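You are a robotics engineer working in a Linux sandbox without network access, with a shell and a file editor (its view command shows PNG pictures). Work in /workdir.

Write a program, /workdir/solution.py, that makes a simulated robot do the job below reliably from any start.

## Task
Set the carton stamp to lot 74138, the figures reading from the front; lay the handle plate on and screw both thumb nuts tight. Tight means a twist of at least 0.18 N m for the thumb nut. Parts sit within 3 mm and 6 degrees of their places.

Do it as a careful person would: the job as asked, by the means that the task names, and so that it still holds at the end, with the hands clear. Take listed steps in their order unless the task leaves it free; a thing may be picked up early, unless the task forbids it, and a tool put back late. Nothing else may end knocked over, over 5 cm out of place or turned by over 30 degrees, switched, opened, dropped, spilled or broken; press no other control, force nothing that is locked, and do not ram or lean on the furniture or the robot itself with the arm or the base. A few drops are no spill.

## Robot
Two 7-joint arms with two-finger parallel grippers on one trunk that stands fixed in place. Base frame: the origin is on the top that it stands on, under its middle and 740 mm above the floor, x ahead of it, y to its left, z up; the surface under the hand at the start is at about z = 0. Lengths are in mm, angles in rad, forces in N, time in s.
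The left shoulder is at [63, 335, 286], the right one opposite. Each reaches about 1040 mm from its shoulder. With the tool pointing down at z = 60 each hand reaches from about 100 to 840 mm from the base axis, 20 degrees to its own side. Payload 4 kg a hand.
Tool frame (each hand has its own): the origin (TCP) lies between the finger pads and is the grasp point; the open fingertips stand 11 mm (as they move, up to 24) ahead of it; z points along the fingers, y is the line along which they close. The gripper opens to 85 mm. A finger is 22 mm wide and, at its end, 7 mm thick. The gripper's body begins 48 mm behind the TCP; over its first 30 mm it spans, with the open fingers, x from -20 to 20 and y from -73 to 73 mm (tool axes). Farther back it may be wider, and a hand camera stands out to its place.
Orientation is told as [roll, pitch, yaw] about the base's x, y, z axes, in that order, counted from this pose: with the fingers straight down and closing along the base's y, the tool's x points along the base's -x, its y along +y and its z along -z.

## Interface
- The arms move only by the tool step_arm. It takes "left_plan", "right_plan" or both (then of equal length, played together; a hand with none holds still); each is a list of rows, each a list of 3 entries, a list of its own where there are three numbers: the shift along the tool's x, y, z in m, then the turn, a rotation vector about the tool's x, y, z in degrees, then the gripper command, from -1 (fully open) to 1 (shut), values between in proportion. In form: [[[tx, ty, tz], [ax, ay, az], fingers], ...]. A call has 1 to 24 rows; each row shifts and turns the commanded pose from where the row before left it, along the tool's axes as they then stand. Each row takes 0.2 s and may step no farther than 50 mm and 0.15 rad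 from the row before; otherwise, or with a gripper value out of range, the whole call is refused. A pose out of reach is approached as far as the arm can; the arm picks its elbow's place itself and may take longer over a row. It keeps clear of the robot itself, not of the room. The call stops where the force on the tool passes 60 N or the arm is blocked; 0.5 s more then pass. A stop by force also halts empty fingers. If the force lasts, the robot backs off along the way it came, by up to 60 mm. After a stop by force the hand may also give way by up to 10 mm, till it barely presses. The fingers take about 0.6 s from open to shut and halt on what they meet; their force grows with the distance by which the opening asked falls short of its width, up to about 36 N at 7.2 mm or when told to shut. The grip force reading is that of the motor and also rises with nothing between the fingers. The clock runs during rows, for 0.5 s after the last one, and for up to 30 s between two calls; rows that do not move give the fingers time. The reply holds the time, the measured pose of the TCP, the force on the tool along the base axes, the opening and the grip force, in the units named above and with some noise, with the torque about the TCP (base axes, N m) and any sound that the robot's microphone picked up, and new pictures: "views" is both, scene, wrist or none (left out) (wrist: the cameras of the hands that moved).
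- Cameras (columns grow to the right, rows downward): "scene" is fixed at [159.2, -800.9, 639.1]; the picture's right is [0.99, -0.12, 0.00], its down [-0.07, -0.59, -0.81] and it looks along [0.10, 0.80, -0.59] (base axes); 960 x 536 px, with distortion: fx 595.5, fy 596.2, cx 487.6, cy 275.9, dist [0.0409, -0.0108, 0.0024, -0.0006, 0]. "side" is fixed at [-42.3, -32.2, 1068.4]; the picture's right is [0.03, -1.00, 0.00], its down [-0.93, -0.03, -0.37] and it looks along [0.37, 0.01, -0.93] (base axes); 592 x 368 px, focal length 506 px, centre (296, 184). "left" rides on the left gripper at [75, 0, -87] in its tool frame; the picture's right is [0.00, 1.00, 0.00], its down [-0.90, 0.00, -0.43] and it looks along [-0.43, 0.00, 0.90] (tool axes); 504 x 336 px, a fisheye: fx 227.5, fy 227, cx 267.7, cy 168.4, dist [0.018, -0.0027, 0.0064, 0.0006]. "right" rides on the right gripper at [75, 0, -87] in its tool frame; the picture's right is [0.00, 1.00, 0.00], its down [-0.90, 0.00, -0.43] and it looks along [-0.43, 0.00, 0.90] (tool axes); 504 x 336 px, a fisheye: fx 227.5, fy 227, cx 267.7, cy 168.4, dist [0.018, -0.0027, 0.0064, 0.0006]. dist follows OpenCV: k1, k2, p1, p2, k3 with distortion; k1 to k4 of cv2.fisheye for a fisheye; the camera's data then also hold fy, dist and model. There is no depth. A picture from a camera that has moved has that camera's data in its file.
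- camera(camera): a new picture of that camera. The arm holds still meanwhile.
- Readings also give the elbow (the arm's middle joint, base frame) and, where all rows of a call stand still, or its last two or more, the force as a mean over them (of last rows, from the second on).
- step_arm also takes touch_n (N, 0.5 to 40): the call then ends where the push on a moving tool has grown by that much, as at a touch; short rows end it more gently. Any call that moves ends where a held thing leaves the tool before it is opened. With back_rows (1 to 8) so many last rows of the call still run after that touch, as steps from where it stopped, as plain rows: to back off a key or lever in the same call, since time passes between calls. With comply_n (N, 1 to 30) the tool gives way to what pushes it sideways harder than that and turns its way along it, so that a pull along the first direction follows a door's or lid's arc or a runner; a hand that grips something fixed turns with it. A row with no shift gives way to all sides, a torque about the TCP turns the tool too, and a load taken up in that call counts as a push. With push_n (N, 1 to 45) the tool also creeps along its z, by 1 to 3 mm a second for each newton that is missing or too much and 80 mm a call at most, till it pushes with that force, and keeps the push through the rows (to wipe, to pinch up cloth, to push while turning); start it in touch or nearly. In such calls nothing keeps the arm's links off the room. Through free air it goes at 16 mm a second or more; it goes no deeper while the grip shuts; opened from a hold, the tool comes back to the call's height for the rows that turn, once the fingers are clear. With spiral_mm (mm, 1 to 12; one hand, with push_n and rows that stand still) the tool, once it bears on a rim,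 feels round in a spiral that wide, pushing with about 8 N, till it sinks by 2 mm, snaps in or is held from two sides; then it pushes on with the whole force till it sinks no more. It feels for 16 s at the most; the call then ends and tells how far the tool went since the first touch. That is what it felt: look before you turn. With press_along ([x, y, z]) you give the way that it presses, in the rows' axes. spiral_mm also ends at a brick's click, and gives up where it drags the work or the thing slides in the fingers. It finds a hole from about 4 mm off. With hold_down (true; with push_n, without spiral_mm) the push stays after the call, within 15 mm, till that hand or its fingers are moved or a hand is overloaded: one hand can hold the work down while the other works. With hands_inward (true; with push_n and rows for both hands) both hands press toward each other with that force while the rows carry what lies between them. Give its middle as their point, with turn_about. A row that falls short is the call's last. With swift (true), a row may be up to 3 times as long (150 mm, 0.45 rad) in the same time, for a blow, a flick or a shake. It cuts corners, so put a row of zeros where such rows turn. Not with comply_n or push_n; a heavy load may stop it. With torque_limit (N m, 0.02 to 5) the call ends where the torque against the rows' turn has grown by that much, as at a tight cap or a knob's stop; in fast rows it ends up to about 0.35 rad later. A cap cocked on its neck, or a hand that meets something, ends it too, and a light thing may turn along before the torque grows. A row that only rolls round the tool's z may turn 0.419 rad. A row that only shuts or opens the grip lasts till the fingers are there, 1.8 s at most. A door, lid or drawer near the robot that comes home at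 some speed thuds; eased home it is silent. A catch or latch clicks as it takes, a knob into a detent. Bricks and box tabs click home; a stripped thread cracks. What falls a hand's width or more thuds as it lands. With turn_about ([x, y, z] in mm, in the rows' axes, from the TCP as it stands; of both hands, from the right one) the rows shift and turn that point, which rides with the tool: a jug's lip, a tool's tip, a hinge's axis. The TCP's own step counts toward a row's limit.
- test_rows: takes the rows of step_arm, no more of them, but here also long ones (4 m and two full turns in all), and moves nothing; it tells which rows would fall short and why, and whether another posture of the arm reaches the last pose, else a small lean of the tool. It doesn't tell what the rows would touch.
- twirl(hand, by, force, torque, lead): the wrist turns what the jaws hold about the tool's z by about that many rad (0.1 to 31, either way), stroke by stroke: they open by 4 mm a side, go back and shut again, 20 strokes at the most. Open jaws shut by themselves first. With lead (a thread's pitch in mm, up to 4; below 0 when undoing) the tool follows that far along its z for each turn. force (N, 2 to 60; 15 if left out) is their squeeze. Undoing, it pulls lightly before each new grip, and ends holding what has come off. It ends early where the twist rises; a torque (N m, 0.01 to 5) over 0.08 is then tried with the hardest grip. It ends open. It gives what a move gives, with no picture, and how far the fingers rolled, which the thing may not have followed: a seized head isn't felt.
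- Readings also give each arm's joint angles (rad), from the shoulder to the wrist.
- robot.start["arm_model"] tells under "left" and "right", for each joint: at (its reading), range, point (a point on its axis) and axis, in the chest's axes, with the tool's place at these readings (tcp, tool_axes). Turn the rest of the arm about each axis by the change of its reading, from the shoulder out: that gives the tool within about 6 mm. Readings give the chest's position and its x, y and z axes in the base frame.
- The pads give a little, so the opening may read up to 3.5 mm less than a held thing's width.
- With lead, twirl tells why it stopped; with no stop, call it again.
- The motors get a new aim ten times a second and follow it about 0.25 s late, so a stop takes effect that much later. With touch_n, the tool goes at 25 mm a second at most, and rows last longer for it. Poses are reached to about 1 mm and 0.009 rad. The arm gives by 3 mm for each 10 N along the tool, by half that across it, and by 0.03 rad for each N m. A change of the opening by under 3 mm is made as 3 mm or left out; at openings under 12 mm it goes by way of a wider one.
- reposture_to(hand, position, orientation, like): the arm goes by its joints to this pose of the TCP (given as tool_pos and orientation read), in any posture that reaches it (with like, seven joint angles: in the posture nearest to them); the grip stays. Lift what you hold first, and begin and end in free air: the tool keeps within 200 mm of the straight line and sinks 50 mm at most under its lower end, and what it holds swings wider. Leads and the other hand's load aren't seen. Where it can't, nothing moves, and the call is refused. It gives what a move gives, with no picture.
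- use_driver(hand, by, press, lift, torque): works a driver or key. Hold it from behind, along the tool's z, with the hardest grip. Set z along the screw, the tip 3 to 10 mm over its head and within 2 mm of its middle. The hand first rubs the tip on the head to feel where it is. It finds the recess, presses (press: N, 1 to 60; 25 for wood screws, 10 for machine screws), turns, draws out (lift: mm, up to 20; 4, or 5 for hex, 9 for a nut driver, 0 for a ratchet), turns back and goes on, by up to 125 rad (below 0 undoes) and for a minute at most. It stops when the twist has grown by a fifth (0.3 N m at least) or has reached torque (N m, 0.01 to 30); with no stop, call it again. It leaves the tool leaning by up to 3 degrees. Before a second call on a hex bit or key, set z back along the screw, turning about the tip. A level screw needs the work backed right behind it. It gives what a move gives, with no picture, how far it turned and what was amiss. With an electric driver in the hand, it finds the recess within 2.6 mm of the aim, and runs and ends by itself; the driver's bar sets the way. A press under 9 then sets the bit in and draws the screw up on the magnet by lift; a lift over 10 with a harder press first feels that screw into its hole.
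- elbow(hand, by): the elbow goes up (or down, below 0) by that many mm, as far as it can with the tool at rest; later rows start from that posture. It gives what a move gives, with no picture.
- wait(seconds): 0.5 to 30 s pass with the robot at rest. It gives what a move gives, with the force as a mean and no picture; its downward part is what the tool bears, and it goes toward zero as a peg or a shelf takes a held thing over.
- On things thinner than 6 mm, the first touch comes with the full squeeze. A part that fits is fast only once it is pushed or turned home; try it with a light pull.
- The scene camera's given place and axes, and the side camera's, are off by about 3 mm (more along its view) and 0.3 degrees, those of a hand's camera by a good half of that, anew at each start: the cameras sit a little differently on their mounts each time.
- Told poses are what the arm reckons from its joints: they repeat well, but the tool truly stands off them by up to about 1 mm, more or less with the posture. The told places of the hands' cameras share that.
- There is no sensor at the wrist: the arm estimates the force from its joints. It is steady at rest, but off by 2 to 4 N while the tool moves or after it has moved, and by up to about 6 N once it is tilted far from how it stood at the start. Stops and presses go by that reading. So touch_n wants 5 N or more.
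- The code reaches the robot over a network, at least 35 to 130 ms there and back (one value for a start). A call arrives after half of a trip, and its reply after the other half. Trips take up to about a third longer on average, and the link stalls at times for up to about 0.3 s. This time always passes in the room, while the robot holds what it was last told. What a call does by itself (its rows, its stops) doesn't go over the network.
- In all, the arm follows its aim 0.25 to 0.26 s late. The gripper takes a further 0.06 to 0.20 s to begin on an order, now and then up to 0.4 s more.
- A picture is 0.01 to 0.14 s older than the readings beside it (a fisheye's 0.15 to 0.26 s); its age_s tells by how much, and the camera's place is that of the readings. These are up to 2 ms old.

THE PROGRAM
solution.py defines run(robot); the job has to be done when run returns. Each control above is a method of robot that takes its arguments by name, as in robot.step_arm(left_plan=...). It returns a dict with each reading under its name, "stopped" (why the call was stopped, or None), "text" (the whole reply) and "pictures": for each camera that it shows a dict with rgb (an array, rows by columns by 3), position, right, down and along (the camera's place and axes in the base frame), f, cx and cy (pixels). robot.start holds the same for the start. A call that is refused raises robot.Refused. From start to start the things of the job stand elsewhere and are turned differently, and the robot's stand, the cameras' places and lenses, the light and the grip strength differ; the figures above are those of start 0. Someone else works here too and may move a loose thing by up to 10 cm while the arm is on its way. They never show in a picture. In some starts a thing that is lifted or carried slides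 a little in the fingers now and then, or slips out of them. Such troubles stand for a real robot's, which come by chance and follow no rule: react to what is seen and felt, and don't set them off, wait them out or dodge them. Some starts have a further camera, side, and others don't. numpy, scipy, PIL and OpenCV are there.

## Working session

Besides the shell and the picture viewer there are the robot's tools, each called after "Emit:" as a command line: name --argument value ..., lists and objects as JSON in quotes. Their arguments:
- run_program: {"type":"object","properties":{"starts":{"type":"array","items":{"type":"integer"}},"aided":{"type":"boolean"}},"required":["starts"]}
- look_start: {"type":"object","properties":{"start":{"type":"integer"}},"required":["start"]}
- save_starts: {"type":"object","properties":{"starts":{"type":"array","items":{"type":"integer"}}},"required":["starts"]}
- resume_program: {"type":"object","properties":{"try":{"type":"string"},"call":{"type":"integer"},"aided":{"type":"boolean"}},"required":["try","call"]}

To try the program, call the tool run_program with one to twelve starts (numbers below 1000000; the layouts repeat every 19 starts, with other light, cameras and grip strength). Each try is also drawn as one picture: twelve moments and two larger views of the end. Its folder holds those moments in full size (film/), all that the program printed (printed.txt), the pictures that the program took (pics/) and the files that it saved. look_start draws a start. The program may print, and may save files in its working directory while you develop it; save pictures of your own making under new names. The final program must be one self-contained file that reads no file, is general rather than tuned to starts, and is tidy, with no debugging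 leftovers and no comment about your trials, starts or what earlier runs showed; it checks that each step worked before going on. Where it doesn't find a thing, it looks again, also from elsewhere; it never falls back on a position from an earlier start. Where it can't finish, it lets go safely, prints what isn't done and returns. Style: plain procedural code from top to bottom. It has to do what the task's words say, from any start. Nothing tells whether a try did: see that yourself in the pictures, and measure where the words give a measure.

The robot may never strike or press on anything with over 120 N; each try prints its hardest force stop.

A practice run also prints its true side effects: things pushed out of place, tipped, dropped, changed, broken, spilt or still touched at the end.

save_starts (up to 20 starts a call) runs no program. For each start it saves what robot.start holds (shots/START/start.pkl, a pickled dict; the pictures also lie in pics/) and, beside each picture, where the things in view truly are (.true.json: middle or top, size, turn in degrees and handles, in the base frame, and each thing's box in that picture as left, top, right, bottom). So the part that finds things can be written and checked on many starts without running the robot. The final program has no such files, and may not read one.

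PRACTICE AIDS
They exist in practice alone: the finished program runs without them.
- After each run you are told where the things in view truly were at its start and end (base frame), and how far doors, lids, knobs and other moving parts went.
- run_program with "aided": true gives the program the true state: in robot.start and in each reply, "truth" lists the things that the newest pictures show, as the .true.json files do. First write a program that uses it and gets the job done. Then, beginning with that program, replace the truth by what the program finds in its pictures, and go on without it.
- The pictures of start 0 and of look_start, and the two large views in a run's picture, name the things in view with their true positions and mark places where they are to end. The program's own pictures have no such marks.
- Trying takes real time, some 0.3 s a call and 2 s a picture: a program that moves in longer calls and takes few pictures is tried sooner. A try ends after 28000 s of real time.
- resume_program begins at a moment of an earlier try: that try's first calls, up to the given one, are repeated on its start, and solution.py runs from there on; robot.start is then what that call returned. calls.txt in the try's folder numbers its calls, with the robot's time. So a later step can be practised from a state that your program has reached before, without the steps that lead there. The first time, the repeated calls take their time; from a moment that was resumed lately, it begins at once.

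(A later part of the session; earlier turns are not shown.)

```bash
cd /workdir; cat dev/p4_things.py dev/p5_seek.py
```

```text
# ---------------------------------------------------------------- the things of the job

SLOT_PITCH, STUD_SPAN, HOLDER_TOP, STUD_TOP = 21.0, 80.0, 28.0, 69.0
THREAD_PITCH, THREAD_LENGTH, NUT_SEAT = 1.25, 7.5, 61.2
SEATS = dict(  # in the holder's frame; a nut's is where it rests on the start of the thread
    type=pose(place=[(SLOT_PITCH * i, 0, -1.5) for i in range(-2, 3)]), plate=shift(0, 0, 50)[None],
    nut=pose(place=[(x, 0, NUT_SEAT + THREAD_LENGTH - HOLDER_TOP) for x in (-STUD_SPAN, STUD_SPAN)]))
LEAFLET_SLOPE = pose(about(X, np.radians(60.5)))
SHAPES = dict(
    type=dict(make_shape([(cuboid(19.3, 25.7, 1.8, 19.4), "ivory"), (cuboid(15.2, 19.6, -17.6, 1.8), "ivory"),
                          (cuboid(14.2, 18.2, -19.4, -17.6), "red")]), print_above=2),
    nut=make_shape([(lathe((27.8, -3.5), (27.8, 7.5)), "dark"), (lathe((19, -7.5), (19, -3.5)), "dark")],
                   [ring(8, 7.5, sides=12), ring(8, -7.5, sides=12)[::-1]], outline_paint="bore"),
    plate=make_shape([(cuboid(192, 26.2, -32, -24.3), "steel"), (lathe((21, -24.3), (17.5, -10)), "red"),
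                      (lathe((17.5, -10), (17.5, -5), (30, 10), (32, 17), (30.4, 24), (22, 30), (10, 32)), "red")],
                     [ring(8.2, z, x, sides=12)[::way] for x in (-STUD_SPAN, STUD_SPAN) for z, way in ((-24.3, 1), (-32, -1))], 4),
    holder=make_shape([(cuboid(192, 36.2, -5, 0), "steel")], [oblong(16.5, 20.4, 0, SLOT_PITCH * i) for i in range(-2, 3)]),
    cradle=make_shape([(cuboid(236, 96, 0, 23), "blue")], spacing=6),
    board=make_shape([(cuboid(210, 150, 0, 8), "slate")], spacing=6),
    rack=make_shape([(cuboid(210, 130, 0, 8), "slate"), (cuboid(192, 112, 8, 22), "wood")], spacing=6),
    leaflet=make_shape([(carry(LEAFLET_SLOPE, cuboid(420, 305, -1, 0, y=152.5)), "paper")], spacing=12))
FIGURES = {  # the middle lines of the printed strokes
    "0": [[(0, 7.6), (-2.6, 6.5), (-3.6, 3), (-3.6, -0.5), (-2.6, -4), (0, -5), (2.6, -4), (3.6, -0.5), (3.6, 3), (2.6, 6.5), (0, 7.6)]],
    "1": [[(-3.3, 5), (0.5, 7.6), (0.5, -4.7)], [(-3.8, -4.7), (4.2, -4.7)]],
    "2": [[(-3.6, 5), (-2.3, 7), (0, 7.6), (2.6, 6.8), (3.5, 4.5), (2, 2), (-2, -1.5), (-3.7, -4.7), (4, -4.7)]],
    "3": [[(-3.5, 5.2), (-2, 7.2), (0, 7.6), (2.6, 7), (3.5, 4.7), (2.3, 2.3), (-0.5, 1.5)],
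          [(-0.5, 1.5), (2.7, 0.6), (3.9, -2), (2.7, -4.4), (0, -5), (-2.4, -4.4), (-3.7, -2.5)]],
    "4": [[(2.4, -5.2), (2.4, 7.8), (-4.3, -1.9), (4.6, -1.9)]],
    "5": [[(3.5, 7.5), (-2.9, 7.5), (-3.3, 1.6), (0.5, 3.2), (3, 2), (3.9, -1), (2.8, -4.2), (0, -5), (-2.3, -4.4), (-3.6, -2.6)]],
    "7": [[(-4, 7.5), (4, 7.5), (0.5, 1.5), (-1, -5.2)]],
    "8": [[(0, 1.6), (-2.7, 2.6), (-3.5, 5), (-2.4, 7.1), (0, 7.7), (2.4, 7.1), (3.5, 5), (2.7, 2.6), (0, 1.6)],
          [(0, 1.6), (-3, 0.5), (-3.9, -2), (-2.7, -4.4), (0, -5.1), (2.7, -4.4), (3.9, -2), (3, 0.5), (0, 1.6)]]}
LEVEL, RESTING = (20, 20, 1, 1e-3, 1e-3, 0.3), (20, 20, 0.15, 1e-3, 1e-3, 0.5)
POCKETS = pose(place=list(itertools.product((-75, -25, 25, 75), (-35, 35), [30.6])))
LOOK_DISTANCE = dict(plate=230, nut=170, type=170)
CELL = 3.0
FLOOR = np.dstack(np.meshgrid(np.arange(0, 850, CELL), np.arange(-800, 800, CELL), indexing="ij"))


def floor_map(views, z):
    """The paints on a level plane, averaged over the views with the nearer ones counting more, and where they are known."""
    points, total, weight = np.dstack([FLOOR, np.full(FLOOR.shape[:2], z)]), 0, 0
    for view in views:
        pixels = project(view, points)
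        nearness = (400 / np.linalg.norm(points - view["camera"][:3, 3], axis=2))[..., None] ** 4
        total = total + nearness * sample(view["paints"], pixels)
        weight = weight + nearness * sample(view["known"], pixels)[..., None]
    return dict(zip(PAINTS, np.moveaxis(total / (weight + 0.03), 2, 0).astype(np.float32)), known=weight[..., 0] > 0.02)


def matches(paint, size, band, count, hollow=False):
    """The places and turns at which a map best shows an oblong (or its rim alone) against its surroundings."""
    reach = int((np.hypot(*size) / 2 + band) / CELL) + 1
    offsets = np.dstack(np.meshgrid(*[np.arange(-reach, reach + 1) * CELL] * 2, [0], indexing="ij"))
    yaws, responses = np.linspace(-np.pi, 0, 48 if size[0] > 60 else 4, endpoint=False), []
    for yaw in yaws:
        beyond = (np.abs(offsets @ about(Z, yaw))[..., :2] - np.array(size) / 2).max(2)
        inner, outer = (beyond <= 0) & (beyond > -band), (beyond > 0) & (beyond < band)
        outer |= hollow & (beyond <= -band) & (beyond > -2 * band)
        responses.append(cv2.filter2D(paint, -1, inner / inner.sum() - outer / outer.sum()) / 2)
    return peaks_of(np.max(responses, 0), yaws[np.argmax(responses, 0)], count)


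def dark_discs(shade, count):
    """The places at which a map shows a disc of a nut's size that is darker than what lies on every side of it."""
    offsets = np.dstack(np.meshgrid(*[np.arange(-8, 9) * CELL] * 2))
    radius, steps = np.linalg.norm(offsets, axis=2), []
    for angle in np.arange(8) * np.pi / 4:
        sector = np.cos(heading(offsets) - angle) > 0.9
        inner, outer = sector & (np.abs(radius - 9) < 3.5), sector & (np.abs(radius - 20) < 3.5)
        steps.append(cv2.filter2D(shade, -1, inner / inner.sum() - outer / outer.sum()))
    return peaks_of(np.tanh(4 * np.sort(steps, 0)[:4].mean(0)), np.zeros(shade.shape), count)


def peaks_of(match, yaw, count):
    peaks = np.argwhere(match == ndimage.maximum_filter(match, 7))
    peaks = peaks[np.argsort(-match[tuple(peaks.T)])[:count]]
    return [(match[i, j], pose(about(Z, yaw[i, j]), (*FLOOR[i, j], 0))) for i, j in peaks]


def find_furniture(kind, views, guesses):
    """The best of several guesses at a big thing on the table, fitted to the views."""
    fits = [(*align(SHAPES[kind], frame, views, (6, 5, 4, 3, 2, 2, 1.5), LEVEL), match) for match, frame in guesses]
    frame, quality, match = max(fits, key=lambda fit: fit[1] + fit[2])
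    dbg(kind, frame[:3, 3], np.degrees(heading(frame[:3, 0])).round(1), np.array([quality, match]), np.array([f[1] + f[2] for f in fits]))
    if quality < 0.25 or match < 0.2:
        raise Trouble(f"the {kind} is not found")
    return frame


def walls(floor):
    """Walls are taken to stand where the table ends, ahead and to the left."""
    wood, boxes = ndimage.binary_opening(floor["wood"] > 0.2, np.ones((5, 5))), []
    for axis in (0, 1):
        end = FLOOR[..., axis].mean(1 - axis)[np.flatnonzero(wood.sum(1 - axis) * CELL > 90)].max()
        boxes.append(box(np.eye(4), np.eye(3)[axis] * (end + 40) + 500 * Z, 3000 - 2900 * np.eye(3)[axis]))
    return boxes


def footprint(boxes, margin):
    """The cells of the floor map that lie under or near the boxes."""
    points = np.dstack([FLOOR, np.zeros(FLOOR.shape[:2])])
    return np.any([box_distance(points + frame[2, 3] * Z, frame, half) < margin for frame, half in boxes], 0)


def clutter(views):
    """Boxes round whatever else lies on the table."""
    floor = floor_map(views, 30)
    other = floor["known"] & (floor["wood"] < -0.5) & ~footprint(world["low"] + world["tall"], 35) & (FLOOR[..., 0] > 60)
    labels, count = ndimage.label(ndimage.binary_opening(other, np.ones((15, 15))))
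    cells = [FLOOR[labels == i + 1] for i in range(count)]
    oblongs = [cv2.minAreaRect(part.astype(np.float32)) for part in cells]
    return [box(pose(about(Z, np.radians(angle)), (*centre, 40)), (0, 0, 0), (*size, 80)) for centre, size, angle in oblongs]


def facing_paint(frame, points, paint, views):
    """Of a pose and its half turn, the one that has the points on that paint."""
    frames = (frame, frame @ pose(about(Z, np.pi)))
    return max(frames, key=lambda turned: sum(sample(view["paints"], project(view, carry(turned, points)))[:, PAINTS.index(paint)].sum() for view in views))


def map_furniture(views):
    """Find the cradle with the holder, the rack, the parts board and the leaflet, and note them as obstacles."""
    floor = floor_map(views, 8)
    cradle = find_furniture("cradle", views, matches(floor_map(views, 23)["blue"], (236, 96), 20, 2))
    board = find_furniture("board", views, matches(floor["slate"] * (floor["blue"] < 0.8), (210, 150), 20, 4))
    rack = find_furniture("rack", views, matches(-floor["wood"], (210, 130), 9, 4, hollow=True))
    leaflet = find_furniture("leaflet", views, [(match, frame @ pose(about(Z, np.pi * (frame[0, 1] < 0))) @ shift(0, -50, 0))
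                                                for match, frame in matches(floor["paper"], (420, 100), 20, 6)])
    holder = max((align(SHAPES["holder"], cradle @ shift(x, y, HOLDER_TOP), views, (3, 2, 2, 1.5), LEVEL)
                  for x, y in itertools.product((-4, 0, 4), repeat=2)), key=lambda fit: fit[1])[0]
    holder[2, 3] = HOLDER_TOP
    holder = facing_paint(holder, oblong(12, 1, 0, y=-15), "red", views)
    board = facing_paint(board, oblong(110, 36, 18, y=35), "wood", views)
    board[2, 3] = rack[2, 3] = 0
    world.update(holder=holder, rack=rack)
    world["tall"] = [box(leaflet @ LEAFLET_SLOPE, (0, 153, -10), (426, 312, 26)), box(leaflet, (0, 140, 60), (426, 120, 120))]
    world["tall"] += walls(floor_map(views, 0))
    world["low"] = [box(holder, (0, 0, -16.5), (236, 96, 23)), box(holder, (0, 0, -8), (192, 36, 16)),
                    box(rack, (0, 0, 4), (210, 130, 8)), box(rack, (0, 0, 11), (192, 112, 22)),
                    box(board, (0, 0, 4), (210, 150, 8))]
    for side in (1, -1):
        world["low"] += [box(holder, (side * STUD_SPAN, 0, 20.5), (7, 7, 41)), box(board, (side * 55, 35, 9), (10, 50, 18)),
                         box(board, (side * 35, -40, 9), (6, 6, 18))]
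    for view in views:
        painted(view)
    world["clutter"] = clutter(views)
    world["low"] += world["clutter"]


def thing_boxes(thing):
    frame = thing["frame"]
    if thing["kind"] == "nut":
        return [box(frame @ pose(about(Z, i * np.pi / 3)), (0, 0, 0), (25, 14, 15)) for i in range(3)]
    return [box(frame, (corners.max(0) + corners.min(0)) / 2, np.ptp(corners, axis=0)) for corners in SHAPES[thing["kind"]]["corners"]]


def outline_spheres(kind):
    """Points on a thing's edges, as spheres without size."""
    points = SHAPES[kind]["edges"][:, :3]
    return np.pad(points[::len(points) // 70 + 1], ((0, 0), (0, 1)))


def guessed_turns(kind):
    """Ways in which a loose thing may stand, lie or lean."""
    tilts, yaws = dict(type=((0, 40, 90, 135, 180), 18), nut=((0, 20, 45, 90, 180), 8), plate=((0, 90), 24))[kind]
    turns = [about(Z, 2 * np.pi * i / yaws) @ about(axis, np.radians(tilt)) for tilt in tilts for i in range(yaws)
             for axis in ((X, Y) if kind == "type" and tilt % 180 else (X,))
             if tilt % 180 or (i < yaws / 2 and kind != "nut") or i == 0]
    return np.array(turns)


def levelled(frame):
    """The pose with its most nearly upright axis set upright."""
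    upright = np.arange(3) == np.abs(frame[2, :3]).argmax()
    up = frame[:3, :3] @ upright * np.sign(frame[2, :3] @ upright)
    turn = rot(unit(np.cross(up, Z)) * np.arccos(min(up[2], 1)))
    return pose(turn @ frame[:3, :3], frame[:3, 3])


def supports(place, radius):
    """The heights at which a thing could rest at that place."""
    found = [(box_distance(np.r_[place[:2], frame[2, 3]], frame, half * [1, 1, 100]), frame[2, 3] + half[2]) for frame, half in world["low"]]
    ground = max([0] + [top for distance, top in found if distance < -radius])
    return {ground} | {top for distance, top in found if distance < radius and top > ground}


def boxes_of(but=()):
    """The low furniture and the loose things as boxes."""
    return world["low"] + [part for thing in world["things"] if not any(thing is other for other in but) for part in thing_boxes(thing)]


def berths(kind):
    """The poses in which the rack or the holder would keep a thing of a kind."""
    seats = world["holder"] @ SEATS[kind]
    return np.concatenate([seats, *dict(type=[world["rack"] @ POCKETS], nut=[shift(0, 0, -THREAD_LENGTH) @ seats], plate=[])[kind]])


def refit(kind, guesses, views, but=()):
    """Fit a loose thing's edges from each guess, both freely and resting level: the best pose and its quality."""
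    shape, place, fits = SHAPES[kind], guesses[0][:3, 3], []
    screens = [(frame, half) for frame, half in boxes_of(but) if box_distance(place, frame, half) < 150]
    for guess in guesses:
        fits.append((*align(shape, guess, views, (5, 4, 3, 2, 2, 1.5), screens=screens), 0.0))
        for level in (levelled(guess), levelled(fits[-1][0])):
            for height in supports(level[:3, 3], 60 if kind == "plate" else 8):
                rise = height - lowest(shape, level)
                if abs(rise) < 8:
                    fit = align(shape, shift(0, 0, rise) @ level, views, (4, 3, 2, 2, 1.5), RESTING, screens)
                    fits.append((*fit, 0.1 if kind == "type" and level[2, 2] > 0.9 else 0.05))
    for berth in berths(kind):
        if apart(np.array(guesses), berth)[0].min() < 15:
            slack = dict(type=(3, 3, 0.15, 1e-3, 1e-3, 0.03), nut=(3, 3, 3, 1e-3, 1e-3, 1e-3), plate=(3, 3, 1, 0.01, 0.02, 0.02))[kind]
            fits.append((*align(shape, berth, views, (5, 4, 3, 2, 1.5), slack, screens, berth[:3, :3]), dict(type=0.2, nut=0.3, plate=0.1)[kind]))
    frames, quality, bonus = (np.array(column) for column in zip(*fits))
    room = clearance(moved_spheres(frames, outline_spheres(kind)), screens)
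    unlikely = np.maximum(np.abs(room) - 1.5, 0) * (bonus == 0)
    best = np.argmax(quality + bonus + 0.3 * paint_score(shape, frames, views) - 0.04 * unlikely)
    return frames[best], quality[best]


def poses_near(kind, place):
    """Guesses at the pose of a loose thing near a place."""
    offsets = np.array(list(itertools.product((-7, 0, 7), repeat=3)))[::1 if kind == "nut" else 2]
    frames = pose(guessed_turns(kind)[:, None], place + offsets).reshape(-1, 4, 4) @ shift(0, 0, -14 * (kind == "plate"))
    frames[:, 2, 3] -= np.minimum(lowest(SHAPES[kind], frames), 0)
    return frames


def locate(kind, place, views, but=(), guesses=()):
    """The pose of a loose thing near a place, and how well the views agree with it."""
    frames, guesses = poses_near(kind, place), list(guesses)
    stances = np.round(lean(frames) / 0.8)
    for stance in np.unique(stances):
        guesses += search(SHAPES[kind], frames[stances == stance], views, 3, 0.07 if kind == "plate" else 0.15)
    return refit(kind, guesses, views, but)


def middle(thing):
    """The point by which a thing is sought and looked at: the plate's knob, or else its centre."""
    return spot(thing["frame"], (0, 0, 14 * (thing["kind"] == "plate")))


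def showing(views, place, but=()):
    """The views in which a place can be seen, the nearest first."""
    boxes = [part for part in boxes_of(but) if box_distance(place, *part) > 12]
    views = [view for view in views if sample(view["known"], project(view, place + cuboid(16, 16, 0, 0))).mean() > 0.45
             and not blocked(view["camera"][:3, 3], place, boxes)]
    return sorted(views, key=lambda view: np.linalg.norm(view["camera"][:3, 3] - place))


def shows_well(view, place, kind, but=()):
    """Whether a view is from near by and has all of a thing at that place in sight, away from the picture's rim."""
    sight = place - view["camera"][:3, 3]
    near = np.linalg.norm(sight) < LOOK_DISTANCE[kind] + 65 and unit(sight) @ view["camera"][:3, 2] > 0.65
    return near and sample(view["open"], project(view, place + cuboid(26, 26, -12, 20))).min() > 0.5 and bool(showing([view], place, but))


def blobs(kind, views, near):
    """Places where the views show a patch of a kind's paint and size, with how clearly they do."""
    heights, sunk = dict(type=((20, 39, 50), 15), nut=((13, 21, 36, 70), 5), plate=((22, 45, 66, 98), 10))[kind]
    spots, found = [], []
    for z in heights:
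        floor = floor_map(views, z)
        peaks = dark_discs(floor["shade"], 30) if kind == "nut" else matches(floor["red"], [15 if kind == "type" else 28] * 2, 10, 30)
        peaks += matches(floor["ivory"], (20, 20), 10, 30) if kind == "type" else []
        spots += [(match, frame[:3, 3] + (z - sunk) * Z) for match, frame in peaks]
    for match, place in sorted(spots, key=lambda spot: -spot[0]):
        wanted = place[1] > -700 if near is None else np.linalg.norm((place - near)[:2]) < 150
        if match > 0.3 and wanted and all(np.linalg.norm(place - other) > 14 for _, other in found):
            found.append((match, place))
    return found[:40]


def is_taken(place):
    """Whether something that is already known stands at a place."""
    boxes = [part for thing in world["things"] for part in thing_boxes(thing)] + world["tall"] + world["clutter"]
    return min(box_distance(place, *part) for part in boxes) < 4


def sightings(kind, views, count, near=None):
    """So many of the likeliest places of things of a kind that are not yet known, as rough records."""
    shape, rough, found = SHAPES[kind], [], []
    for match, place in blobs(kind, views, near):
        seeing = [] if is_taken(place) else showing(views, place)[:3]
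        if seeing:
            rough.append((match + 0.5 * paint_score(shape, poses_near(kind, place)[::2], seeing).max(), match, place, seeing))
    for _, match, place, seeing in sorted(rough, key=lambda entry: -entry[0]):
        if len(found) < count + 3 and all(np.linalg.norm(place - middle(thing)) > 20 for thing in found):
            frame, quality = locate(kind, place, seeing)
            paint = paint_score(shape, frame[None], seeing)[0]
            score = match + max(paint, 0.1) * min(quality, 0.55) * 2
            thing = dict(kind=kind, frame=frame, score=score, views=[], figure=None, tries=0)
            if not is_taken(middle(thing)) and all(np.linalg.norm(middle(thing) - middle(other)) > 18 for other in found):
                found.append(thing)
    return sorted(found, key=lambda thing: -thing["score"])[:count]


def figure_picture(strokes):
    """A type's top as it should look, two pixels to the mm."""
    picture = np.zeros((22 * 8 + 4, 15 * 8 + 4), np.float32)
    for line, width in [(line, 17) for line in strokes] + [([(-6.3, -10.2), (6.3, -10.2)], 9)]:
        cv2.polylines(picture, [(np.array(line) * [8, -8] + [62, 82]).astype(np.int32)], False, 1, width)
    return -cv2.GaussianBlur(picture, (0, 0), 5)[2::4, 2::4]


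def read_figure(frame, views):
    """The figure on a type's top (None if it is unclear), and the type's pose with y toward the figure's head."""
    across, down = np.meshgrid(np.arange(-19, 20) / 2, np.arange(-24, 29) / 2)
    face = np.dstack([across, -down, np.full(across.shape, 19.4)])
    frames, scores, weight = (frame, frame @ pose(about(Z, np.pi))), np.zeros((2, len(FIGURES))), 1e-6
    for view in views:
        sight = view["camera"][:3, 3] - frame[:3, 3]
        worth = max(unit(sight) @ frame[:3, 2] - 0.3, 0) * (170 / np.linalg.norm(sight)) ** 2
        if worth and sample(view["open"], project(view, carry(frame, face))).min() > 0.9:
            weight += worth
            for i, turned in enumerate(frames):
                seen = np.log(sample(view["smooth"], project(view, carry(turned, face))).sum(2) + 20)
                ink = -cv2.morphologyEx(seen, cv2.MORPH_BLACKHAT, np.ones((9, 9), np.uint8))
                scores[i] += [worth * cv2.matchTemplate(ink, figure_picture(strokes), cv2.TM_CCOEFF_NORMED).max() for strokes in FIGURES.values()]
    turn, index = np.unravel_index(scores.argmax(), scores.shape)
    second, best = np.sort(scores.ravel())[-2:] / weight
    dbg("figure", list(FIGURES)[index], np.array([best, second, weight]))
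    return list(FIGURES)[index] if best > 0.79 and best > second + 0.05 and weight > 0.2 else None, frames[turn]


# ---------------------------------------------------------------- finding the things

COUNTS = dict(plate=1, nut=2, type=8)
SURVEY_HEIGHT = 330


def forget(thing):
    world["things"] = [other for other in world["things"] if other is not thing]


def is_known(thing):
    return any(other is thing for other in world["things"])


def things_of(kind):
    return [thing for thing in world["things"] if thing["kind"] == kind]


def overview(hand, places, yaw):
    """Views from high above those of the places that the hand can get to."""
    views = []
    for x, y in places:
        tool = pose(about(Z, yaw) @ DOWN, (x, y, SURVEY_HEIGHT))
        cost, _, joints = best_path(hand, tool[None, None], [0])
        if np.isfinite(cost) and hand_clearance(tool[None], FULL_GAP, obstacles(hand))[0] > 15:
            try:
                go(hand, tool[None], joints, FULL_GAP)
                views.append(snap(hand))
            except Trouble as trouble:
                print(trouble)
    return views


def survey_anew():
    """Views of the whole table, from other places each time."""
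    number = state["surveys"] = state["surveys"] + 1
    views, stagger = [], 45 * (number % 3)
    for hand in sorted(HANDS, key=resting):
        side = 1 if hand == "left" else -1
        rest(OTHER[hand])
        places = [(380 - 110 * ((i + number) % 2), side * (stagger + 130 * i - 40)) for i in range(5)]
        views += overview(hand, places, side * np.pi / 2 * (1 if number % 2 else -1))
    return [painted(view) for view in views]


def survey():
    """Look over the table with both hands, learn the cameras' colours and mounts, and map the furniture."""
    start, views = state["robot"].start, []
    reach = max(tool_of("left")[1, 3], state["left"]["arm"]["points"][0, 1]) + 100
    world["tall"] = [box(np.eye(4), (0, reach + 50, 500), (3000, 100, 3000))]  # until the walls have been seen
    firsts = {hand: view_of(hand, start["pictures"][hand], tool_of(hand), gap_of(hand)) for hand in HANDS}
    for hand, places, yaw in (("right", [(330, -110), (250, -240), (380, -370), (300, -500)], np.pi / 2),
                              ("left", [(330, 300), (250, 170), (380, 40)], -np.pi / 2)):
        if tool_of(hand)[2, 3] < SURVEY_HEIGHT - 20:
            move(hand, [lifted(state[hand]["aim"], SURVEY_HEIGHT)])
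        own = overview(hand, places, yaw) + [firsts[hand]]
        state[hand]["table"] = table_colour(own)
        calibrate(hand, own)
        views += own
    for _ in range(4):
        try:
            map_furniture([painted(view) for view in views])
            return views
        except Trouble as trouble:
            print(trouble)
            views += survey_anew()
    raise Trouble("the stamp's cradle, rack, board and leaflet are not all found")


def screens_round(thing):
    """The boxes that may hide a part of a thing."""
    return [part for part in boxes_of([thing]) if box_distance(thing["frame"][:3, 3], *part) < 150]


def bears_out(view, thing, frame, least):
    """Whether a view shows at least that share of a thing's edges, and its paints, in that pose."""
    shape = SHAPES[thing["kind"]]
    quality = align(shape, frame, [view], (2, 1.5), (1, 1, 1, 0.02, 0.02, 0.02), screens_round(thing))[1]
    paint = paint_score(shape, frame[None], [view])[0]
    dbg("    agree", thing["kind"], frame[:3, 3], round(np.degrees(lean(frame)), 1), np.array([quality, paint]))
    return quality + 0.1 * max(paint, 0) > least and paint > dict(type=-0.35, nut=0.1, plate=-0.3)[thing["kind"]]


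def close_views(thing):
    """The newest few near views that show a thing, no two from the same direction."""
    place, chosen = middle(thing), []
    for view in reversed(world["views"]):
        sight = unit(view["camera"][:3, 3] - place)
        if all(sight @ unit(other["camera"][:3, 3] - place) < 0.9 for other in chosen) and shows_well(view, place, thing["kind"], [thing]):
            chosen.append(view)
    return chosen[:3]


def is_upright(thing):
    return lean(thing["frame"]) < np.radians(50)


def agree_on(thing, views, least):
    """Note the pose and the figure of a thing if the views agree on one."""
    frame = locate(thing["kind"], middle(thing), views, [thing], [thing["frame"]])[0]
    if not all([bears_out(view, thing, frame, least) for view in views]):
        return False
    if any(apart(other["frame"], frame)[0] < 11 for other in things_of(thing["kind"]) if other is not thing and other["views"]):
        return False
    figure, frame = read_figure(frame, views) if thing["kind"] == "type" else (None, frame)
    thing.update(frame=frame, views=views, figure=figure)
    return True


def pin_down(thing):
    """Look at a thing from near by until the views agree on its pose and show its figure; False if they do not agree."""
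    kind, looks, thing["views"] = thing["kind"], [], []
    while True:
        views = close_views(thing)
        agreed = any(agree_on(thing, views[:count], 0.33 - 0.03 * len(looks)) for count in range(len(views), 1, -1))
        if agreed and (kind != "type" or thing["figure"] or not is_upright(thing)) or len(looks) > 3 + bool(thing["views"]):
            return bool(thing["views"])
        try:
            looks.append(look_at(middle(thing), LOOK_DISTANCE[kind], views + looks[-2:], thing["frame"][:3, 2] if agreed else None, [thing]))
        except Trouble as trouble:
            print(trouble)
            return bool(thing["views"])
        world["views"].append(looks[-1])


def seek_near(thing):
    """Find a thing again that has left its place for another near by; it is forgotten if it is not there."""
    place, world["views"] = middle(thing) * [1, 1, 0], []
    for _ in range(2):
        world["views"].append(look_at(place, 340, world["views"], but=[thing]))
    forget(thing)
    for other in sightings(thing["kind"], world["views"], 2, place):
        dbg("  near", other["frame"][:3, 3], other["score"])
        thing["frame"] = other["frame"]
        world["things"].append(thing)
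        if other["score"] > 0.6 and pin_down(thing):
            return True
        forget(thing)
    return False


def examine(thing):
    """Pin a thing down where it was last seen, or else wherever it has got to near by; False if it is gone."""
    try:
        return not thing.pop("lost", False) and pin_down(thing) or seek_near(thing)
    except Trouble as trouble:
        print(trouble)
        return False


def take_stock(views):
    """Find in the views the things that are not known, and examine them."""
    missing = {kind: count - len(things_of(kind)) for kind, count in COUNTS.items() if count > len(things_of(kind))}
    candidates = {}
    for kind, count in missing.items():
        candidates[kind] = sightings(kind, views, count + 2)
        world["things"] += candidates[kind][:count]
    for kind, count in missing.items():
        for thing in candidates[kind]:
            if not is_known(thing):
                if count == 0 or is_taken(middle(thing)):
                    continue
                world["things"].append(thing)
            count -= examine(thing)
            dbg("stock", kind, thing["frame"][:3, 3], round(np.degrees(lean(thing["frame"]))), thing["figure"], round(thing["score"], 2), bool(thing["views"]))
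```

```bash
cd /workdir; tail -32 runs/013_start2/debug.txt | cut -c1-170; ls -la --time-style=full-iso runs/013_start2/pics | tail -5; cat dev/p2_camera.py
```

```text
stock type [268.13 309.67  30.59] 0 0 1.17 True
    agree type [268.07 259.7   30.6 ] 0.0 [0.53 0.08]
    agree type [268.07 259.7   30.6 ] 0.0 [0.51 0.22]
figure 7 [0.91 0.67 0.68]
stock type [268.07 259.7   30.6 ] 0 7 1.13 True
   [77] t=124.2 step_arm l  p=[251.2, 219.4, 122.9] o=[0.0, -0.354, 2.613] gap=85.2 g=0.0 F=[-0.3, -0.7, -0.6]
   [78] t=125.3 wait r {'seconds': 0.5} p=[444.2, -328.8, 858.5] o=[-1.288, -0.024, 1.566] gap=85.2 g=0.1 F=[0.6, 4.4, -2.2]
   [80] t=126.6 step_arm l  p=[250.5, 220.2, 169.9] o=[0.0, -0.351, 2.613] gap=85.2 g=0.0 F=[1.2, -0.2, -1.5]
   [81] t=129.7 reposture_to l  p=[502.5, 209.6, 445.3] o=[0.009, 0.468, 2.92] gap=85.2 g=0.0 F=[-1.5, -0.1, 1.2] [ 0.23  0.01 -0.04  1.51  0.02  1.15 -0.05]
   [82] t=132.0 reposture_to l  p=[443.7, 328.4, 858.2] o=[0.228, 1.278, -2.908] gap=85.2 g=0.1 F=[0.7, 0.6, 1.9] [ 0.03 -0.25  0.02  0.89  0.01  1.21 -0.07]
   [83] t=134.6 reposture_to r  p=[535.2, 40.4, 535.9] o=[-0.615, 0.216, 2.531] gap=85.2 g=0.0 F=[0.4, 1.1, -0.6] [ 0.64  0.28 -0.03  0.99  0.01  1.23 -1.21]
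   [84] t=137.1 reposture_to r  p=[206.8, 254.7, 169.5] o=[0.003, 0.003, -2.618] gap=85.2 g=0.0 F=[1.6, -0.6, 0.6] [ 1.3   0.81 -0.05  1.08  0.04  1.26 -0.83]
   [86] t=138.2 step_arm r  p=[207.4, 255.7, 92.6] o=[0.002, 0.002, -2.62] gap=85.2 g=0.1 F=[1.2, -1.7, 0.4]
   [87] t=139.3 wait r {'seconds': 0.5} p=[207.0, 255.1, 92.1] o=[0.002, 0.002, -2.62] gap=85.2 g=0.0 F=[0.4, -1.8, 0.5]
    agree type [268.11 209.86  30.58] 0.0 [0.66 0.19]
    agree type [268.11 209.86  30.58] 0.0 [0.51 0.3 ]
figure 4 [0.9  0.58 1.14]
stock type [268.11 209.86  30.58] 0 4 1.1 True
    agree type [197.73 209.76  30.58] 0.0 [0.46 0.12]
    agree type [197.73 209.76  30.58] 0.0 [0.43 0.2 ]
    agree type [197.73 209.76  30.58] 0.0 [0.42 0.03]
figure 3 [0.9  0.78 0.87]
stock type [197.73 209.76  30.58] 0 3 1.01 True
    agree type [198.06 259.89  30.58] 0.0 [0.54 0.25]
    agree type [198.06 259.89  30.58] 0.0 [0.41 0.11]
    agree type [198.06 259.89  30.58] 0.0 [0.43 0.  ]
figure 5 [0.89 0.79 0.92]
stock type [198.06 259.89  30.58] 0 5 0.95 True
   [90] t=146.7 step_arm r  p=[215.4, 412.4, 79.0] o=[-0.351, 0.0, -2.62] gap=85.2 g=0.1 F=[1.1, 0.1, 1.2]
   [91] t=147.8 wait r {'seconds': 0.5} p=[215.2, 412.4, 78.1] o=[-0.351, 0.002, -2.618] gap=85.2 g=0.0 F=[0.2, -0.1, 1.1]
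   [94] t=151.9 step_arm r  p=[207.8, 343.5, 67.1] o=[0.002, 0.355, -0.524] gap=85.2 g=0.1 F=[0.4, -1.7, 0.2]
   [95] t=153.2 wait r {'seconds': 0.5} p=[207.9, 343.3, 67.1] o=[0.0, 0.354, -0.527] gap=85.2 g=0.1 F=[0.8, -1.8, 0.6]
-rw-r--r-- 1 agent agent 248883 1970-01-01 00:00:00.000000000 +0000 105_right.png
-rw-r--r-- 1 agent agent    274 1970-01-01 00:00:00.000000000 +0000 110_right.json
-rw-r--r-- 1 agent agent 229381 1970-01-01 00:00:00.000000000 +0000 110_right.png
-rw-r--r-- 1 agent agent    271 1970-01-01 00:00:00.000000000 +0000 114_right.json
-rw-r--r-- 1 agent agent 224721 1970-01-01 00:00:00.000000000 +0000 114_right.png
# ---------------------------------------------------------------- hand cameras

NOMINAL_MOUNT = pose(about(Y, np.radians(-25.5)) @ about(Z, np.pi / 2), (75, 0, -87))
DISC = cv2.getStructuringElement(cv2.MORPH_ELLIPSE, (9, 9))
PAINTS = ("wood", "ivory", "red", "blue", "slate", "dark", "bore", "steel", "paper", "shade")


def above(values, limit, width):
    return np.clip((values - limit) / width, -1, 1)


def colours_of(rgb):
    """Warmth, greenness and lightness of each pixel."""
    red, green, blue = np.moveaxis(np.log(cv2.GaussianBlur(rgb.astype(np.float32), (0, 0), 0.9) + 4), 2, 0)
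    return np.dstack([red - blue, green - (red + blue) / 2, (red + green + blue) / 3])


def table_colour(pictures):
    """The colour of the well-lit table, which fills most of the pictures."""
    colours = np.vstack([colours_of(picture["rgb"])[20:200:3, 90:420:3].reshape(-1, 3) for picture in pictures])
    colours = colours[colours[:, 2] > np.percentile(colours[:, 2], 40)]
    return np.median(colours[colours[:, 0] > np.percentile(colours[:, 0], 80) - 0.15], 0)


def paint_maps(rgb, table):
    """How much each pixel looks like each paint, from -1 to 1; colours are judged against the table's."""
    warmth, green, light = np.moveaxis(colours_of(rgb) - table.astype(np.float32), 2, 0)
    lit = light[(np.abs(warmth) < 0.09) & (light > -0.7)]
    light = light - (np.percentile(lit, 65) if len(lit) > 3000 else 0)
    unprinted = cv2.morphologyEx(light, cv2.MORPH_CLOSE, DISC)
    around = cv2.morphologyEx(light, cv2.MORPH_CLOSE, np.ones((45, 45), np.uint8))
    reddish = np.minimum(above(0.15 * warmth - green, 0.13, 0.05), above(light, -2.6, 0.3))
    grey = above(-warmth, 0.13 + 0.1 * np.minimum(light, 0), 0.06)
    maps = dict(wood=[-grey, -reddish, above(light, -2.2, 0.3)],
                ivory=[grey, above(warmth, -0.35, 0.05), above(unprinted, -0.85, 0.25), -reddish],
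                red=[reddish],
                blue=[above(-warmth, 0.48 - 0.13 * np.minimum(light, 0), 0.06), above(-green, -0.12, 0.05)],
                slate=[above(-warmth, 0.22, 0.08), above(-light, 0.05, 0.12), above(-green, -0.12, 0.05)],
                dark=[above(-warmth, 0.0, 0.12), above(-light, 0.5, 0.15), above(around - light, 0.25, 0.2)],
                bore=[above(cv2.morphologyEx(light, cv2.MORPH_BLACKHAT, np.ones((17, 17), np.uint8)), 0.3, 0.3), above(-light, 0.7, 0.3)],
                steel=[grey, above(warmth, -0.5, 0.06), above(light, -0.45 + 0.5 * above(-warmth, 0.42, 0.05).clip(0), 0.25)],
                paper=[grey, above(unprinted, -0.45, 0.25), above(warmth, -0.45, 0.05)], shade=[-light])
    return np.dstack([np.min(maps[paint], 0) for paint in PAINTS])


def finger_boxes(gap):
    """The parts of the hand that its camera sees, in the tool frame."""
    tip, boxes = fingertip(gap), [box(np.eye(4), (0, 0, -95), (44, 90, 66))]
    for side in (1, -1):
        knee, hip = np.array([0, side * (gap / 2 + 16), tip - 44]), np.array([0, side * 45, -75])
        boxes += [box(np.eye(4), (0, side * (gap / 2 + 4), tip - 19), (23, 9, 39)),
                  box(np.eye(4), (0, side * (gap / 2 + 10), tip - 26), (20, 10, 36)),
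                  box(np.eye(4), (knee + hip) / 2, (36, abs(knee[1] - hip[1]) + 28, knee[2] - hip[2] + 12))]
    return boxes


def uncovered(view, boxes):
    """A mask of the pixels that look at the table past all of the boxes."""
    height, width = view["rgb"].shape[:2]
    eye = view["camera"][:3, 3]
    ways = rays(view, np.dstack(np.meshgrid(np.arange(1, width, 3.0), np.arange(1, height, 3.0))))
    ends = eye + ways * (eye[2] / np.maximum(-ways[..., 2:], 0.1))
    return cv2.resize((~blocked(eye, ends, boxes)).astype(np.float32), (width, height))


def view_of(hand, picture, tool, gap):
    """A picture with its lens, the pose of the tool that carried the camera, and maps made from it."""
    rgb = picture["rgb"]
    view = dict(hand=hand, tool=tool, gap=gap, rgb=rgb, focal=np.array([picture["f"], picture["fy"]]),
                centre=np.array([picture["cx"], picture["cy"]]), dist=np.array(picture["dist"]),
                camera=tool @ state[hand]["mount"], smooth=cv2.GaussianBlur(rgb.astype(np.float32), (0, 0), 0.6))
    view["unprinted"] = cv2.morphologyEx(view["smooth"], cv2.MORPH_CLOSE, DISC)
    lens = cv2.circle(np.zeros(rgb.shape[:2], np.float32), view["centre"].astype(int), 250, 1, -1)
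    lens *= uncovered(view, [(tool @ frame, half) for frame, half in finger_boxes(gap)])
    view["open"] = cv2.erode(lens, np.ones((5, 5), np.uint8), borderValue=0)
    view["known"] = view["open"] * uncovered(view, stand_boxes() + arm_boxes("left")[:-1] + arm_boxes("right")[:-1])
    return view


def painted(view):
    """Add the paint maps to a view, without the walls and the leaflet, which are as pale as the types."""
    view["known"] = view["known"] * uncovered(view, world["tall"])
    view["paints"] = paint_maps(view["rgb"], state[view["hand"]]["table"]) * view["known"][..., None]
    return view


def snap(hand):
    """A view from a hand's camera, once the arm has come to rest."""
    state["readings"] = state["robot"].wait(seconds=0.5)
    return view_of(hand, state["robot"].camera(camera=hand)["pictures"][hand], tool_of(hand), gap_of(hand))


def bend_of(view, angle):
    square, (a, b, c, d) = angle * angle, view["dist"]
    return 1 + square * (a + square * (b + square * (c + square * d)))


def project(view, points):
    """Pixels of points in the base frame."""
    local = (points - view["camera"][:3, 3]) @ view["camera"][:3, :3]
    radius = np.hypot(local[..., 0], local[..., 1]) + 1e-9
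    angle = np.arctan2(radius, local[..., 2])
    return local[..., :2] * (angle * bend_of(view, angle) / radius)[..., None] * view["focal"] + view["centre"]


def rays(view, pixels):
    """Unit directions of pixels in the base frame."""
    flat = (pixels - view["centre"]) / view["focal"]
    radius = np.linalg.norm(flat, axis=-1) + 1e-9
    angle = radius
    for _ in range(6):
        angle = radius / bend_of(view, angle)
    local = np.concatenate([flat * (np.sin(angle) / radius)[..., None], np.cos(angle)[..., None]], -1)
    return local @ view["camera"][:3, :3].T


def blocked(eye, points, boxes):
    """Whether a box stands between the eye (or each of many eyes) and each point."""
    hidden = np.zeros(np.broadcast_shapes(eye.shape, points.shape)[:-1], bool)
    for frame, half in boxes:
        start, way = (eye - frame[:3, 3]) @ frame[:3, :3], (points - eye) @ frame[:3, :3] + 1e-9
        one, two = (-half - start) / way, (half - start) / way
        enter, leave = np.minimum(one, two).max(-1), np.maximum(one, two).min(-1)
        hidden |= (enter < leave) & (enter < 0.998) & (leave > 0)
    return hidden


def look_at(target, distance, earlier=(), facing=None, but=()):
    """A view of a point from about that distance, from a direction unlike those of earlier views."""
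    tilts = [np.zeros(3)] + [0.35 * sign * axis for axis in (X, Y) for sign in (1, -1)]
    turns = np.array([about(Z, yaw) @ rot(tilt) @ DOWN for yaw in np.arange(12) * np.pi / 6 for tilt in tilts])
    sights = unit(np.array([(0, 0.05, 1), (0, -0.3, 1), (0.45, -0.15, 1), (-0.45, -0.15, 1), (0, 0.3, 1)]))
    offsets = carry(NOMINAL_MOUNT, np.vstack([sights * distance, sights * (distance + 45)]))
    tools = pose(turns[:, None], target - np.einsum("tij,sj->tsi", turns, offsets)).reshape(-1, 4, 4)
    eyes = spot(tools, NOMINAL_MOUNT[:3, 3])
    ways = unit(eyes - target)
    costs = 1.5 * np.abs(np.arccos(ways[:, 2]) - 0.5) + 1.2 * (np.pi - lean(tools))
    if facing is not None:
        costs = 4 * np.arccos(ways @ unit(facing)) + 0.5 * (np.pi - lean(tools))
    costs += 0.03 * (np.linalg.norm(eyes - target, axis=1) - distance) + 0.15 * state["random"].random(len(costs))
    for view in earlier:
        costs += 8 * np.maximum(0.8 - np.arccos(np.clip(ways @ unit(view["camera"][:3, 3] - target), -1, 1)), 0)
    options = []
    for hand in HANDS:
        usable = in_reach(hand, tools) & (ways[:, 2] > 0.5) & (hand_clearance(tools, FULL_GAP, obstacles(hand)) > 18)
        total = costs + 4.0 * blocked(eyes, target, obstacles(hand, but))
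        total += 0.3 * apart(tools, state[hand]["aim"])[1] * (not resting(hand))
        picks = np.flatnonzero(usable)[np.argsort(total[usable])][:40]
        if len(picks):
            cost, index, joints = best_path(hand, tools[picks, None], total[picks])
            options += [(cost, hand, tools[picks[index]], joints)] * int(np.isfinite(cost))
    for _, hand, tool, joints in sorted(options, key=lambda option: option[0]):
        try:
            rest(OTHER[hand])
            go(hand, tool[None], joints, FULL_GAP)
            return painted(snap(hand))
        except Trouble as trouble:
            print(trouble)
    raise Trouble("no camera can be brought to look there")
```

View /workdir/runs/013_start12/film.png

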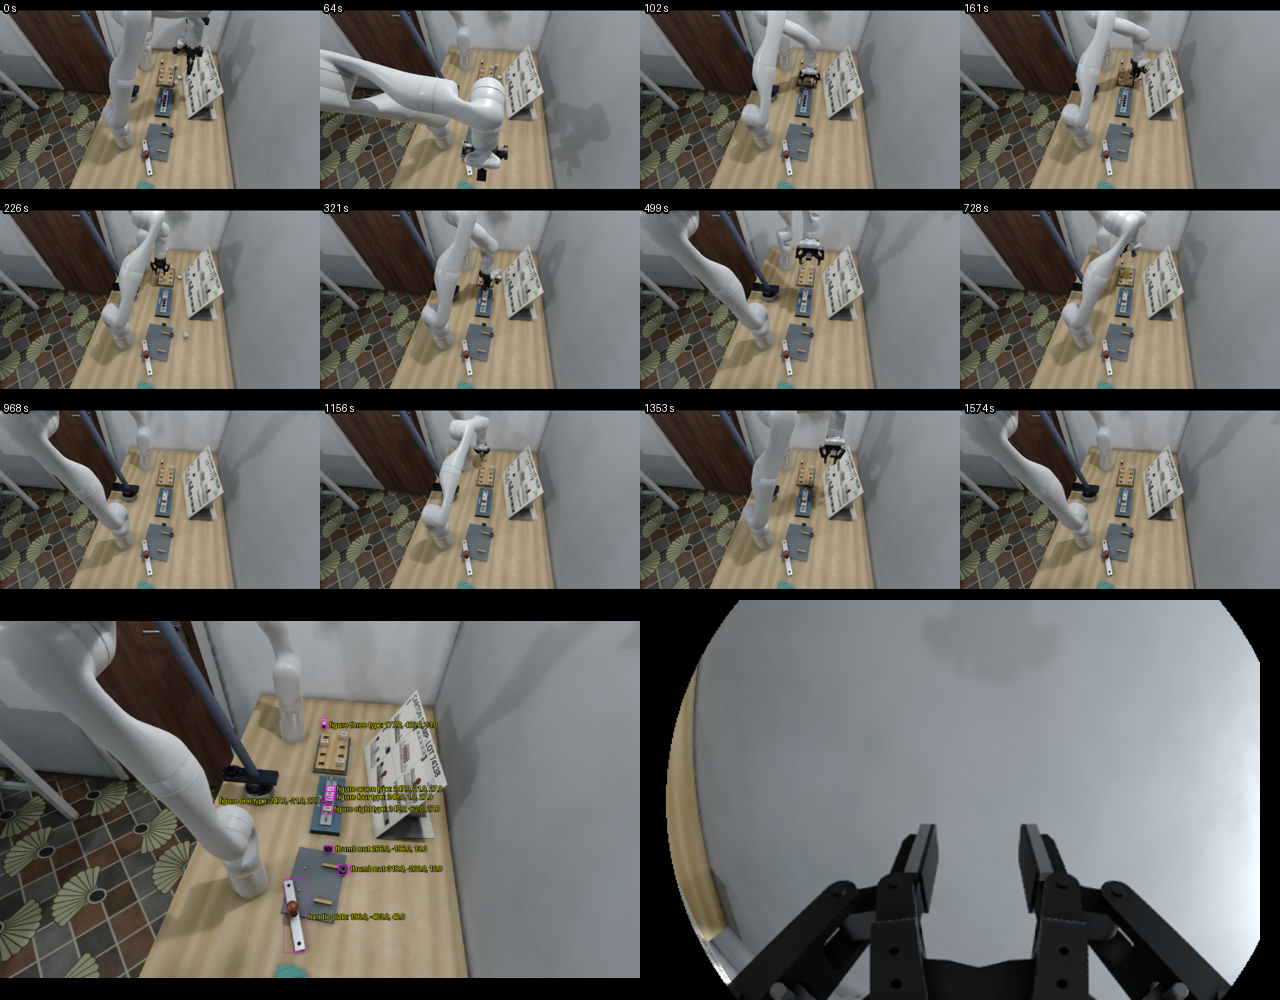

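```bash
cd /workdir; sed -n 295,320p runs/013_start6/debug.txt | cut -c1-150; echo ......; sed -n 352,378p runs/013_start7/debug.txt | cut -c1-150; echo ....; sed -n 445,476p runs/013_start7/debug.txt | grep -v "^   \[" | cut -c1-150
```

```text
   [291] t=473.4 step_arm r  p=[348.8, -83.3, 87.9] o=[-0.003, -0.001, -1.574] gap=39.9 g=0.0 F=[1.0, -2.7, 2.6]
   [292] t=475.2 step_arm r  p=[348.6, -83.3, 88.2] o=[-0.003, 0.0, -1.574] gap=85.3 g=0.0 F=[0.9, -2.5, 2.7]
   [293] t=476.5 wait r {'seconds': 0.5} p=[348.6, -83.3, 88.2] o=[-0.003, 0.0, -1.574] gap=85.3 g=0.1 F=[1.0, -2.5, 2.7]
   [296] t=480.2 step_arm r  p=[339.1, -162.9, 88.1] o=[0.004, 0.0, -0.525] gap=85.3 g=0.1 F=[3.3, 1.3, 1.5]
   [297] t=481.4 wait r {'seconds': 0.5} p=[339.1, -162.6, 87.9] o=[0.002, 0.0, -0.529] gap=85.3 g=0.1 F=[3.4, 1.4, 1.5]
    agree type [ 347.74 -111.04   26.51] 0.0 [0.39 0.56]
    agree type [ 347.74 -111.04   26.51] 0.0 [0.56 0.83]
   [300] t=488.4 step_arm r  p=[356.8, -163.0, 87.9] o=[-0.003, -0.002, -2.627] gap=85.3 g=0.0 F=[1.3, -0.9, 2.1]
   [301] t=489.7 wait r {'seconds': 0.5} p=[356.8, -163.1, 87.9] o=[-0.003, 0.0, -2.625] gap=85.3 g=0.0 F=[1.4, -0.9, 2.1]
    agree type [ 347.64 -111.09   26.53] 0.0 [0.47 0.56]
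    agree type [ 347.64 -111.09   26.53] 0.0 [0.39 0.56]
    agree type [ 347.64 -111.09   26.53] 0.0 [0.57 0.83]
    agree type [ 347.68 -108.13   26.53] 0.0 [0.6  0.56]
    agree type [ 347.68 -108.13   26.53] 0.0 [0.56 0.61]
   [304] t=498.0 step_arm r  p=[258.7, -71.5, 60.5] o=[0.349, -0.007, -2.096] gap=85.3 g=0.2 F=[1.6, -0.6, 1.2]
   [305] t=500.0 wait r {'seconds': 0.5} p=[258.4, -71.1, 60.4] o=[0.346, -0.005, -2.096] gap=85.3 g=0.0 F=[2.0, -0.4, 1.6]
    agree type [ 347.62 -110.12   26.52] 0.0 [0.35 0.98]
    agree type [ 347.62 -110.12   26.52] 0.0 [0.47 0.56]
    agree type [ 347.62 -110.12   26.52] 0.0 [0.4  0.59]
    agree type [347.33 -68.34  26.49] 0.0 [0.51 0.59]
    agree type [347.33 -68.34  26.49] 0.0 [0.36 0.86]
   [308] t=507.0 step_arm r  p=[236.5, -5.7, 210.6] o=[0.0, 0.003, -2.1] gap=85.3 g=0.1 F=[0.3, 0.3, 1.5]
   [309] t=508.3 wait r {'seconds': 0.5} p=[236.7, -6.0, 210.3] o=[-0.004, 0.003, -2.101] gap=85.3 g=0.0 F=[0.1, 0.1, 2.2]
   [312] t=512.2 step_arm r  p=[474.8, -144.3, 209.4] o=[-0.004, 0.003, -2.101] gap=85.3 g=0.0 F=[0.8, -1.2, 2.0]
   [313] t=513.5 wait r {'seconds': 0.5} p=[474.9, -144.3, 209.4] o=[-0.004, 0.003, -2.101] gap=85.3 g=0.1 F=[0.8, -1.2, 2.0]
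staging type right 2.0 1.7 1 45.7 25.7 [220.   20.   19.4] 0.0 [30.51 60.  ]
......
   [349] t=558.0 step_arm r  p=[345.3, 56.6, 89.1] o=[-0.002, 0.002, -1.576] gap=40.2 g=0.0 F=[-3.0, 0.3, 0.3]
   [350] t=559.6 step_arm r  p=[345.7, 56.9, 88.7] o=[-0.003, -0.004, -1.574] gap=85.0 g=0.0 F=[-0.7, -1.6, 0.4]
   [351] t=561.0 wait r {'seconds': 0.5} p=[345.8, 56.9, 88.7] o=[-0.003, -0.004, -1.574] gap=85.0 g=0.1 F=[-0.6, -1.5, 0.5]
   [354] t=564.5 step_arm r  p=[354.5, -23.2, 88.4] o=[0.002, -0.002, -2.622] gap=85.0 g=0.0 F=[-0.9, 0.2, 0.7]
   [355] t=565.9 wait r {'seconds': 0.5} p=[354.5, -23.3, 88.1] o=[0.004, -0.003, -2.62] gap=85.0 g=0.0 F=[-1.0, -0.1, 0.7]
    agree type [347.17  71.81  26.52] 0.0 [0.56 0.85]
    agree type [347.17  71.81  26.52] 0.0 [0.53 0.65]
   [358] t=572.7 step_arm r  p=[337.5, -23.9, 88.0] o=[0.0, 0.004, -0.52] gap=85.0 g=0.1 F=[-1.5, -0.4, 1.8]
   [359] t=574.0 wait r {'seconds': 0.5} p=[337.5, -23.8, 88.0] o=[0.0, 0.003, -0.523] gap=85.0 g=0.0 F=[-1.3, -0.3, 1.7]
    agree type [347.33  71.83  26.56] 0.0 [0.48 0.84]
    agree type [347.33  71.83  26.56] 0.0 [0.55 0.85]
    agree type [347.33  71.83  26.56] 0.0 [0.53 0.65]
    agree type [347.5   71.96  26.54] 0.0 [0.48 0.84]
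    agree type [347.5   71.96  26.54] 0.0 [0.61 0.85]
   [362] t=582.1 step_arm r  p=[256.3, 68.9, 60.0] o=[0.35, -0.001, -2.092] gap=85.0 g=0.0 F=[-0.4, 0.4, 0.3]
   [363] t=583.5 wait r {'seconds': 0.5} p=[256.4, 68.6, 60.7] o=[0.349, -0.002, -2.094] gap=85.0 g=0.0 F=[-2.2, -1.3, 1.7]
    agree type [347.5   71.82  26.56] 0.0 [0.53 0.8 ]
    agree type [347.5   71.82  26.56] 0.0 [0.48 0.84]
    agree type [347.5   71.82  26.56] 0.0 [0.57 0.85]
    agree type [347.61  71.74  26.52] 0.0 [0.53 0.81]
    agree type [347.61  71.74  26.52] 0.0 [0.48 0.84]
   [366] t=593.2 step_arm r  p=[234.9, 133.3, 209.6] o=[0.004, 0.0, -2.091] gap=85.0 g=0.1 F=[0.2, 0.1, 1.8]
   [367] t=594.4 wait r {'seconds': 0.5} p=[234.3, 133.8, 210.2] o=[0.0, 0.0, -2.091] gap=85.0 g=0.1 F=[-0.6, -0.4, 1.2]
   [370] t=598.5 step_arm r  p=[473.5, -3.7, 210.8] o=[0.0, 0.0, -2.091] gap=85.0 g=0.0 F=[-0.7, 0.0, -0.8]
   [371] t=599.8 wait r {'seconds': 0.5} p=[473.6, -3.7, 210.5] o=[0.0, 0.0, -2.091] gap=85.0 g=0.0 F=[-0.8, 0.0, -0.8]
  near [354.1  112.33  10.17] 0.41748226148394957
staging type right 8.5 2.6 1 45.7 25.7 [220.  100.   19.4] 0.0 [30. 60.]
....
    agree type [359.46  91.85  35.85] 90.0 [0.12 0.04]
    agree type [359.46  91.85  35.85] 90.0 [0.14 0.44]
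    agree type [347.36  71.47  26.53] 0.0 [0.65 0.69]
    agree type [347.36  71.47  26.53] 0.0 [0.45 0.71]
    agree type [347.36  71.47  26.53] 0.0 [0.5  0.86]
    agree type [347.35  71.5   26.53] 0.0 [0.64 0.69]
    agree type [347.35  71.5   26.53] 0.0 [0.45 0.71]
    agree type [347.56  71.63  26.58] 0.0 [0.44 0.87]
    agree type [347.56  71.63  26.58] 0.0 [0.65 0.69]
    agree type [347.56  71.63  26.58] 0.0 [0.45 0.71]
    agree type [347.76  71.65  26.54] 0.0 [0.44 0.88]
    agree type [347.76  71.65  26.54] 0.0 [0.65 0.7 ]
    agree type [347.67  71.73  26.55] 0.0 [0.52 0.79]
    agree type [347.67  71.73  26.55] 0.0 [0.43 0.88]
    agree type [347.67  71.73  26.55] 0.0 [0.64 0.7 ]
    agree type [347.67  71.86  26.53] 0.0 [0.52 0.78]
    agree type [347.67  71.86  26.53] 0.0 [0.43 0.88]
  near [347.18   8.93  26.5 ] 0.4244265556335449
stock type [347.18   8.93  26.5 ] 0 None 0.54 False
```

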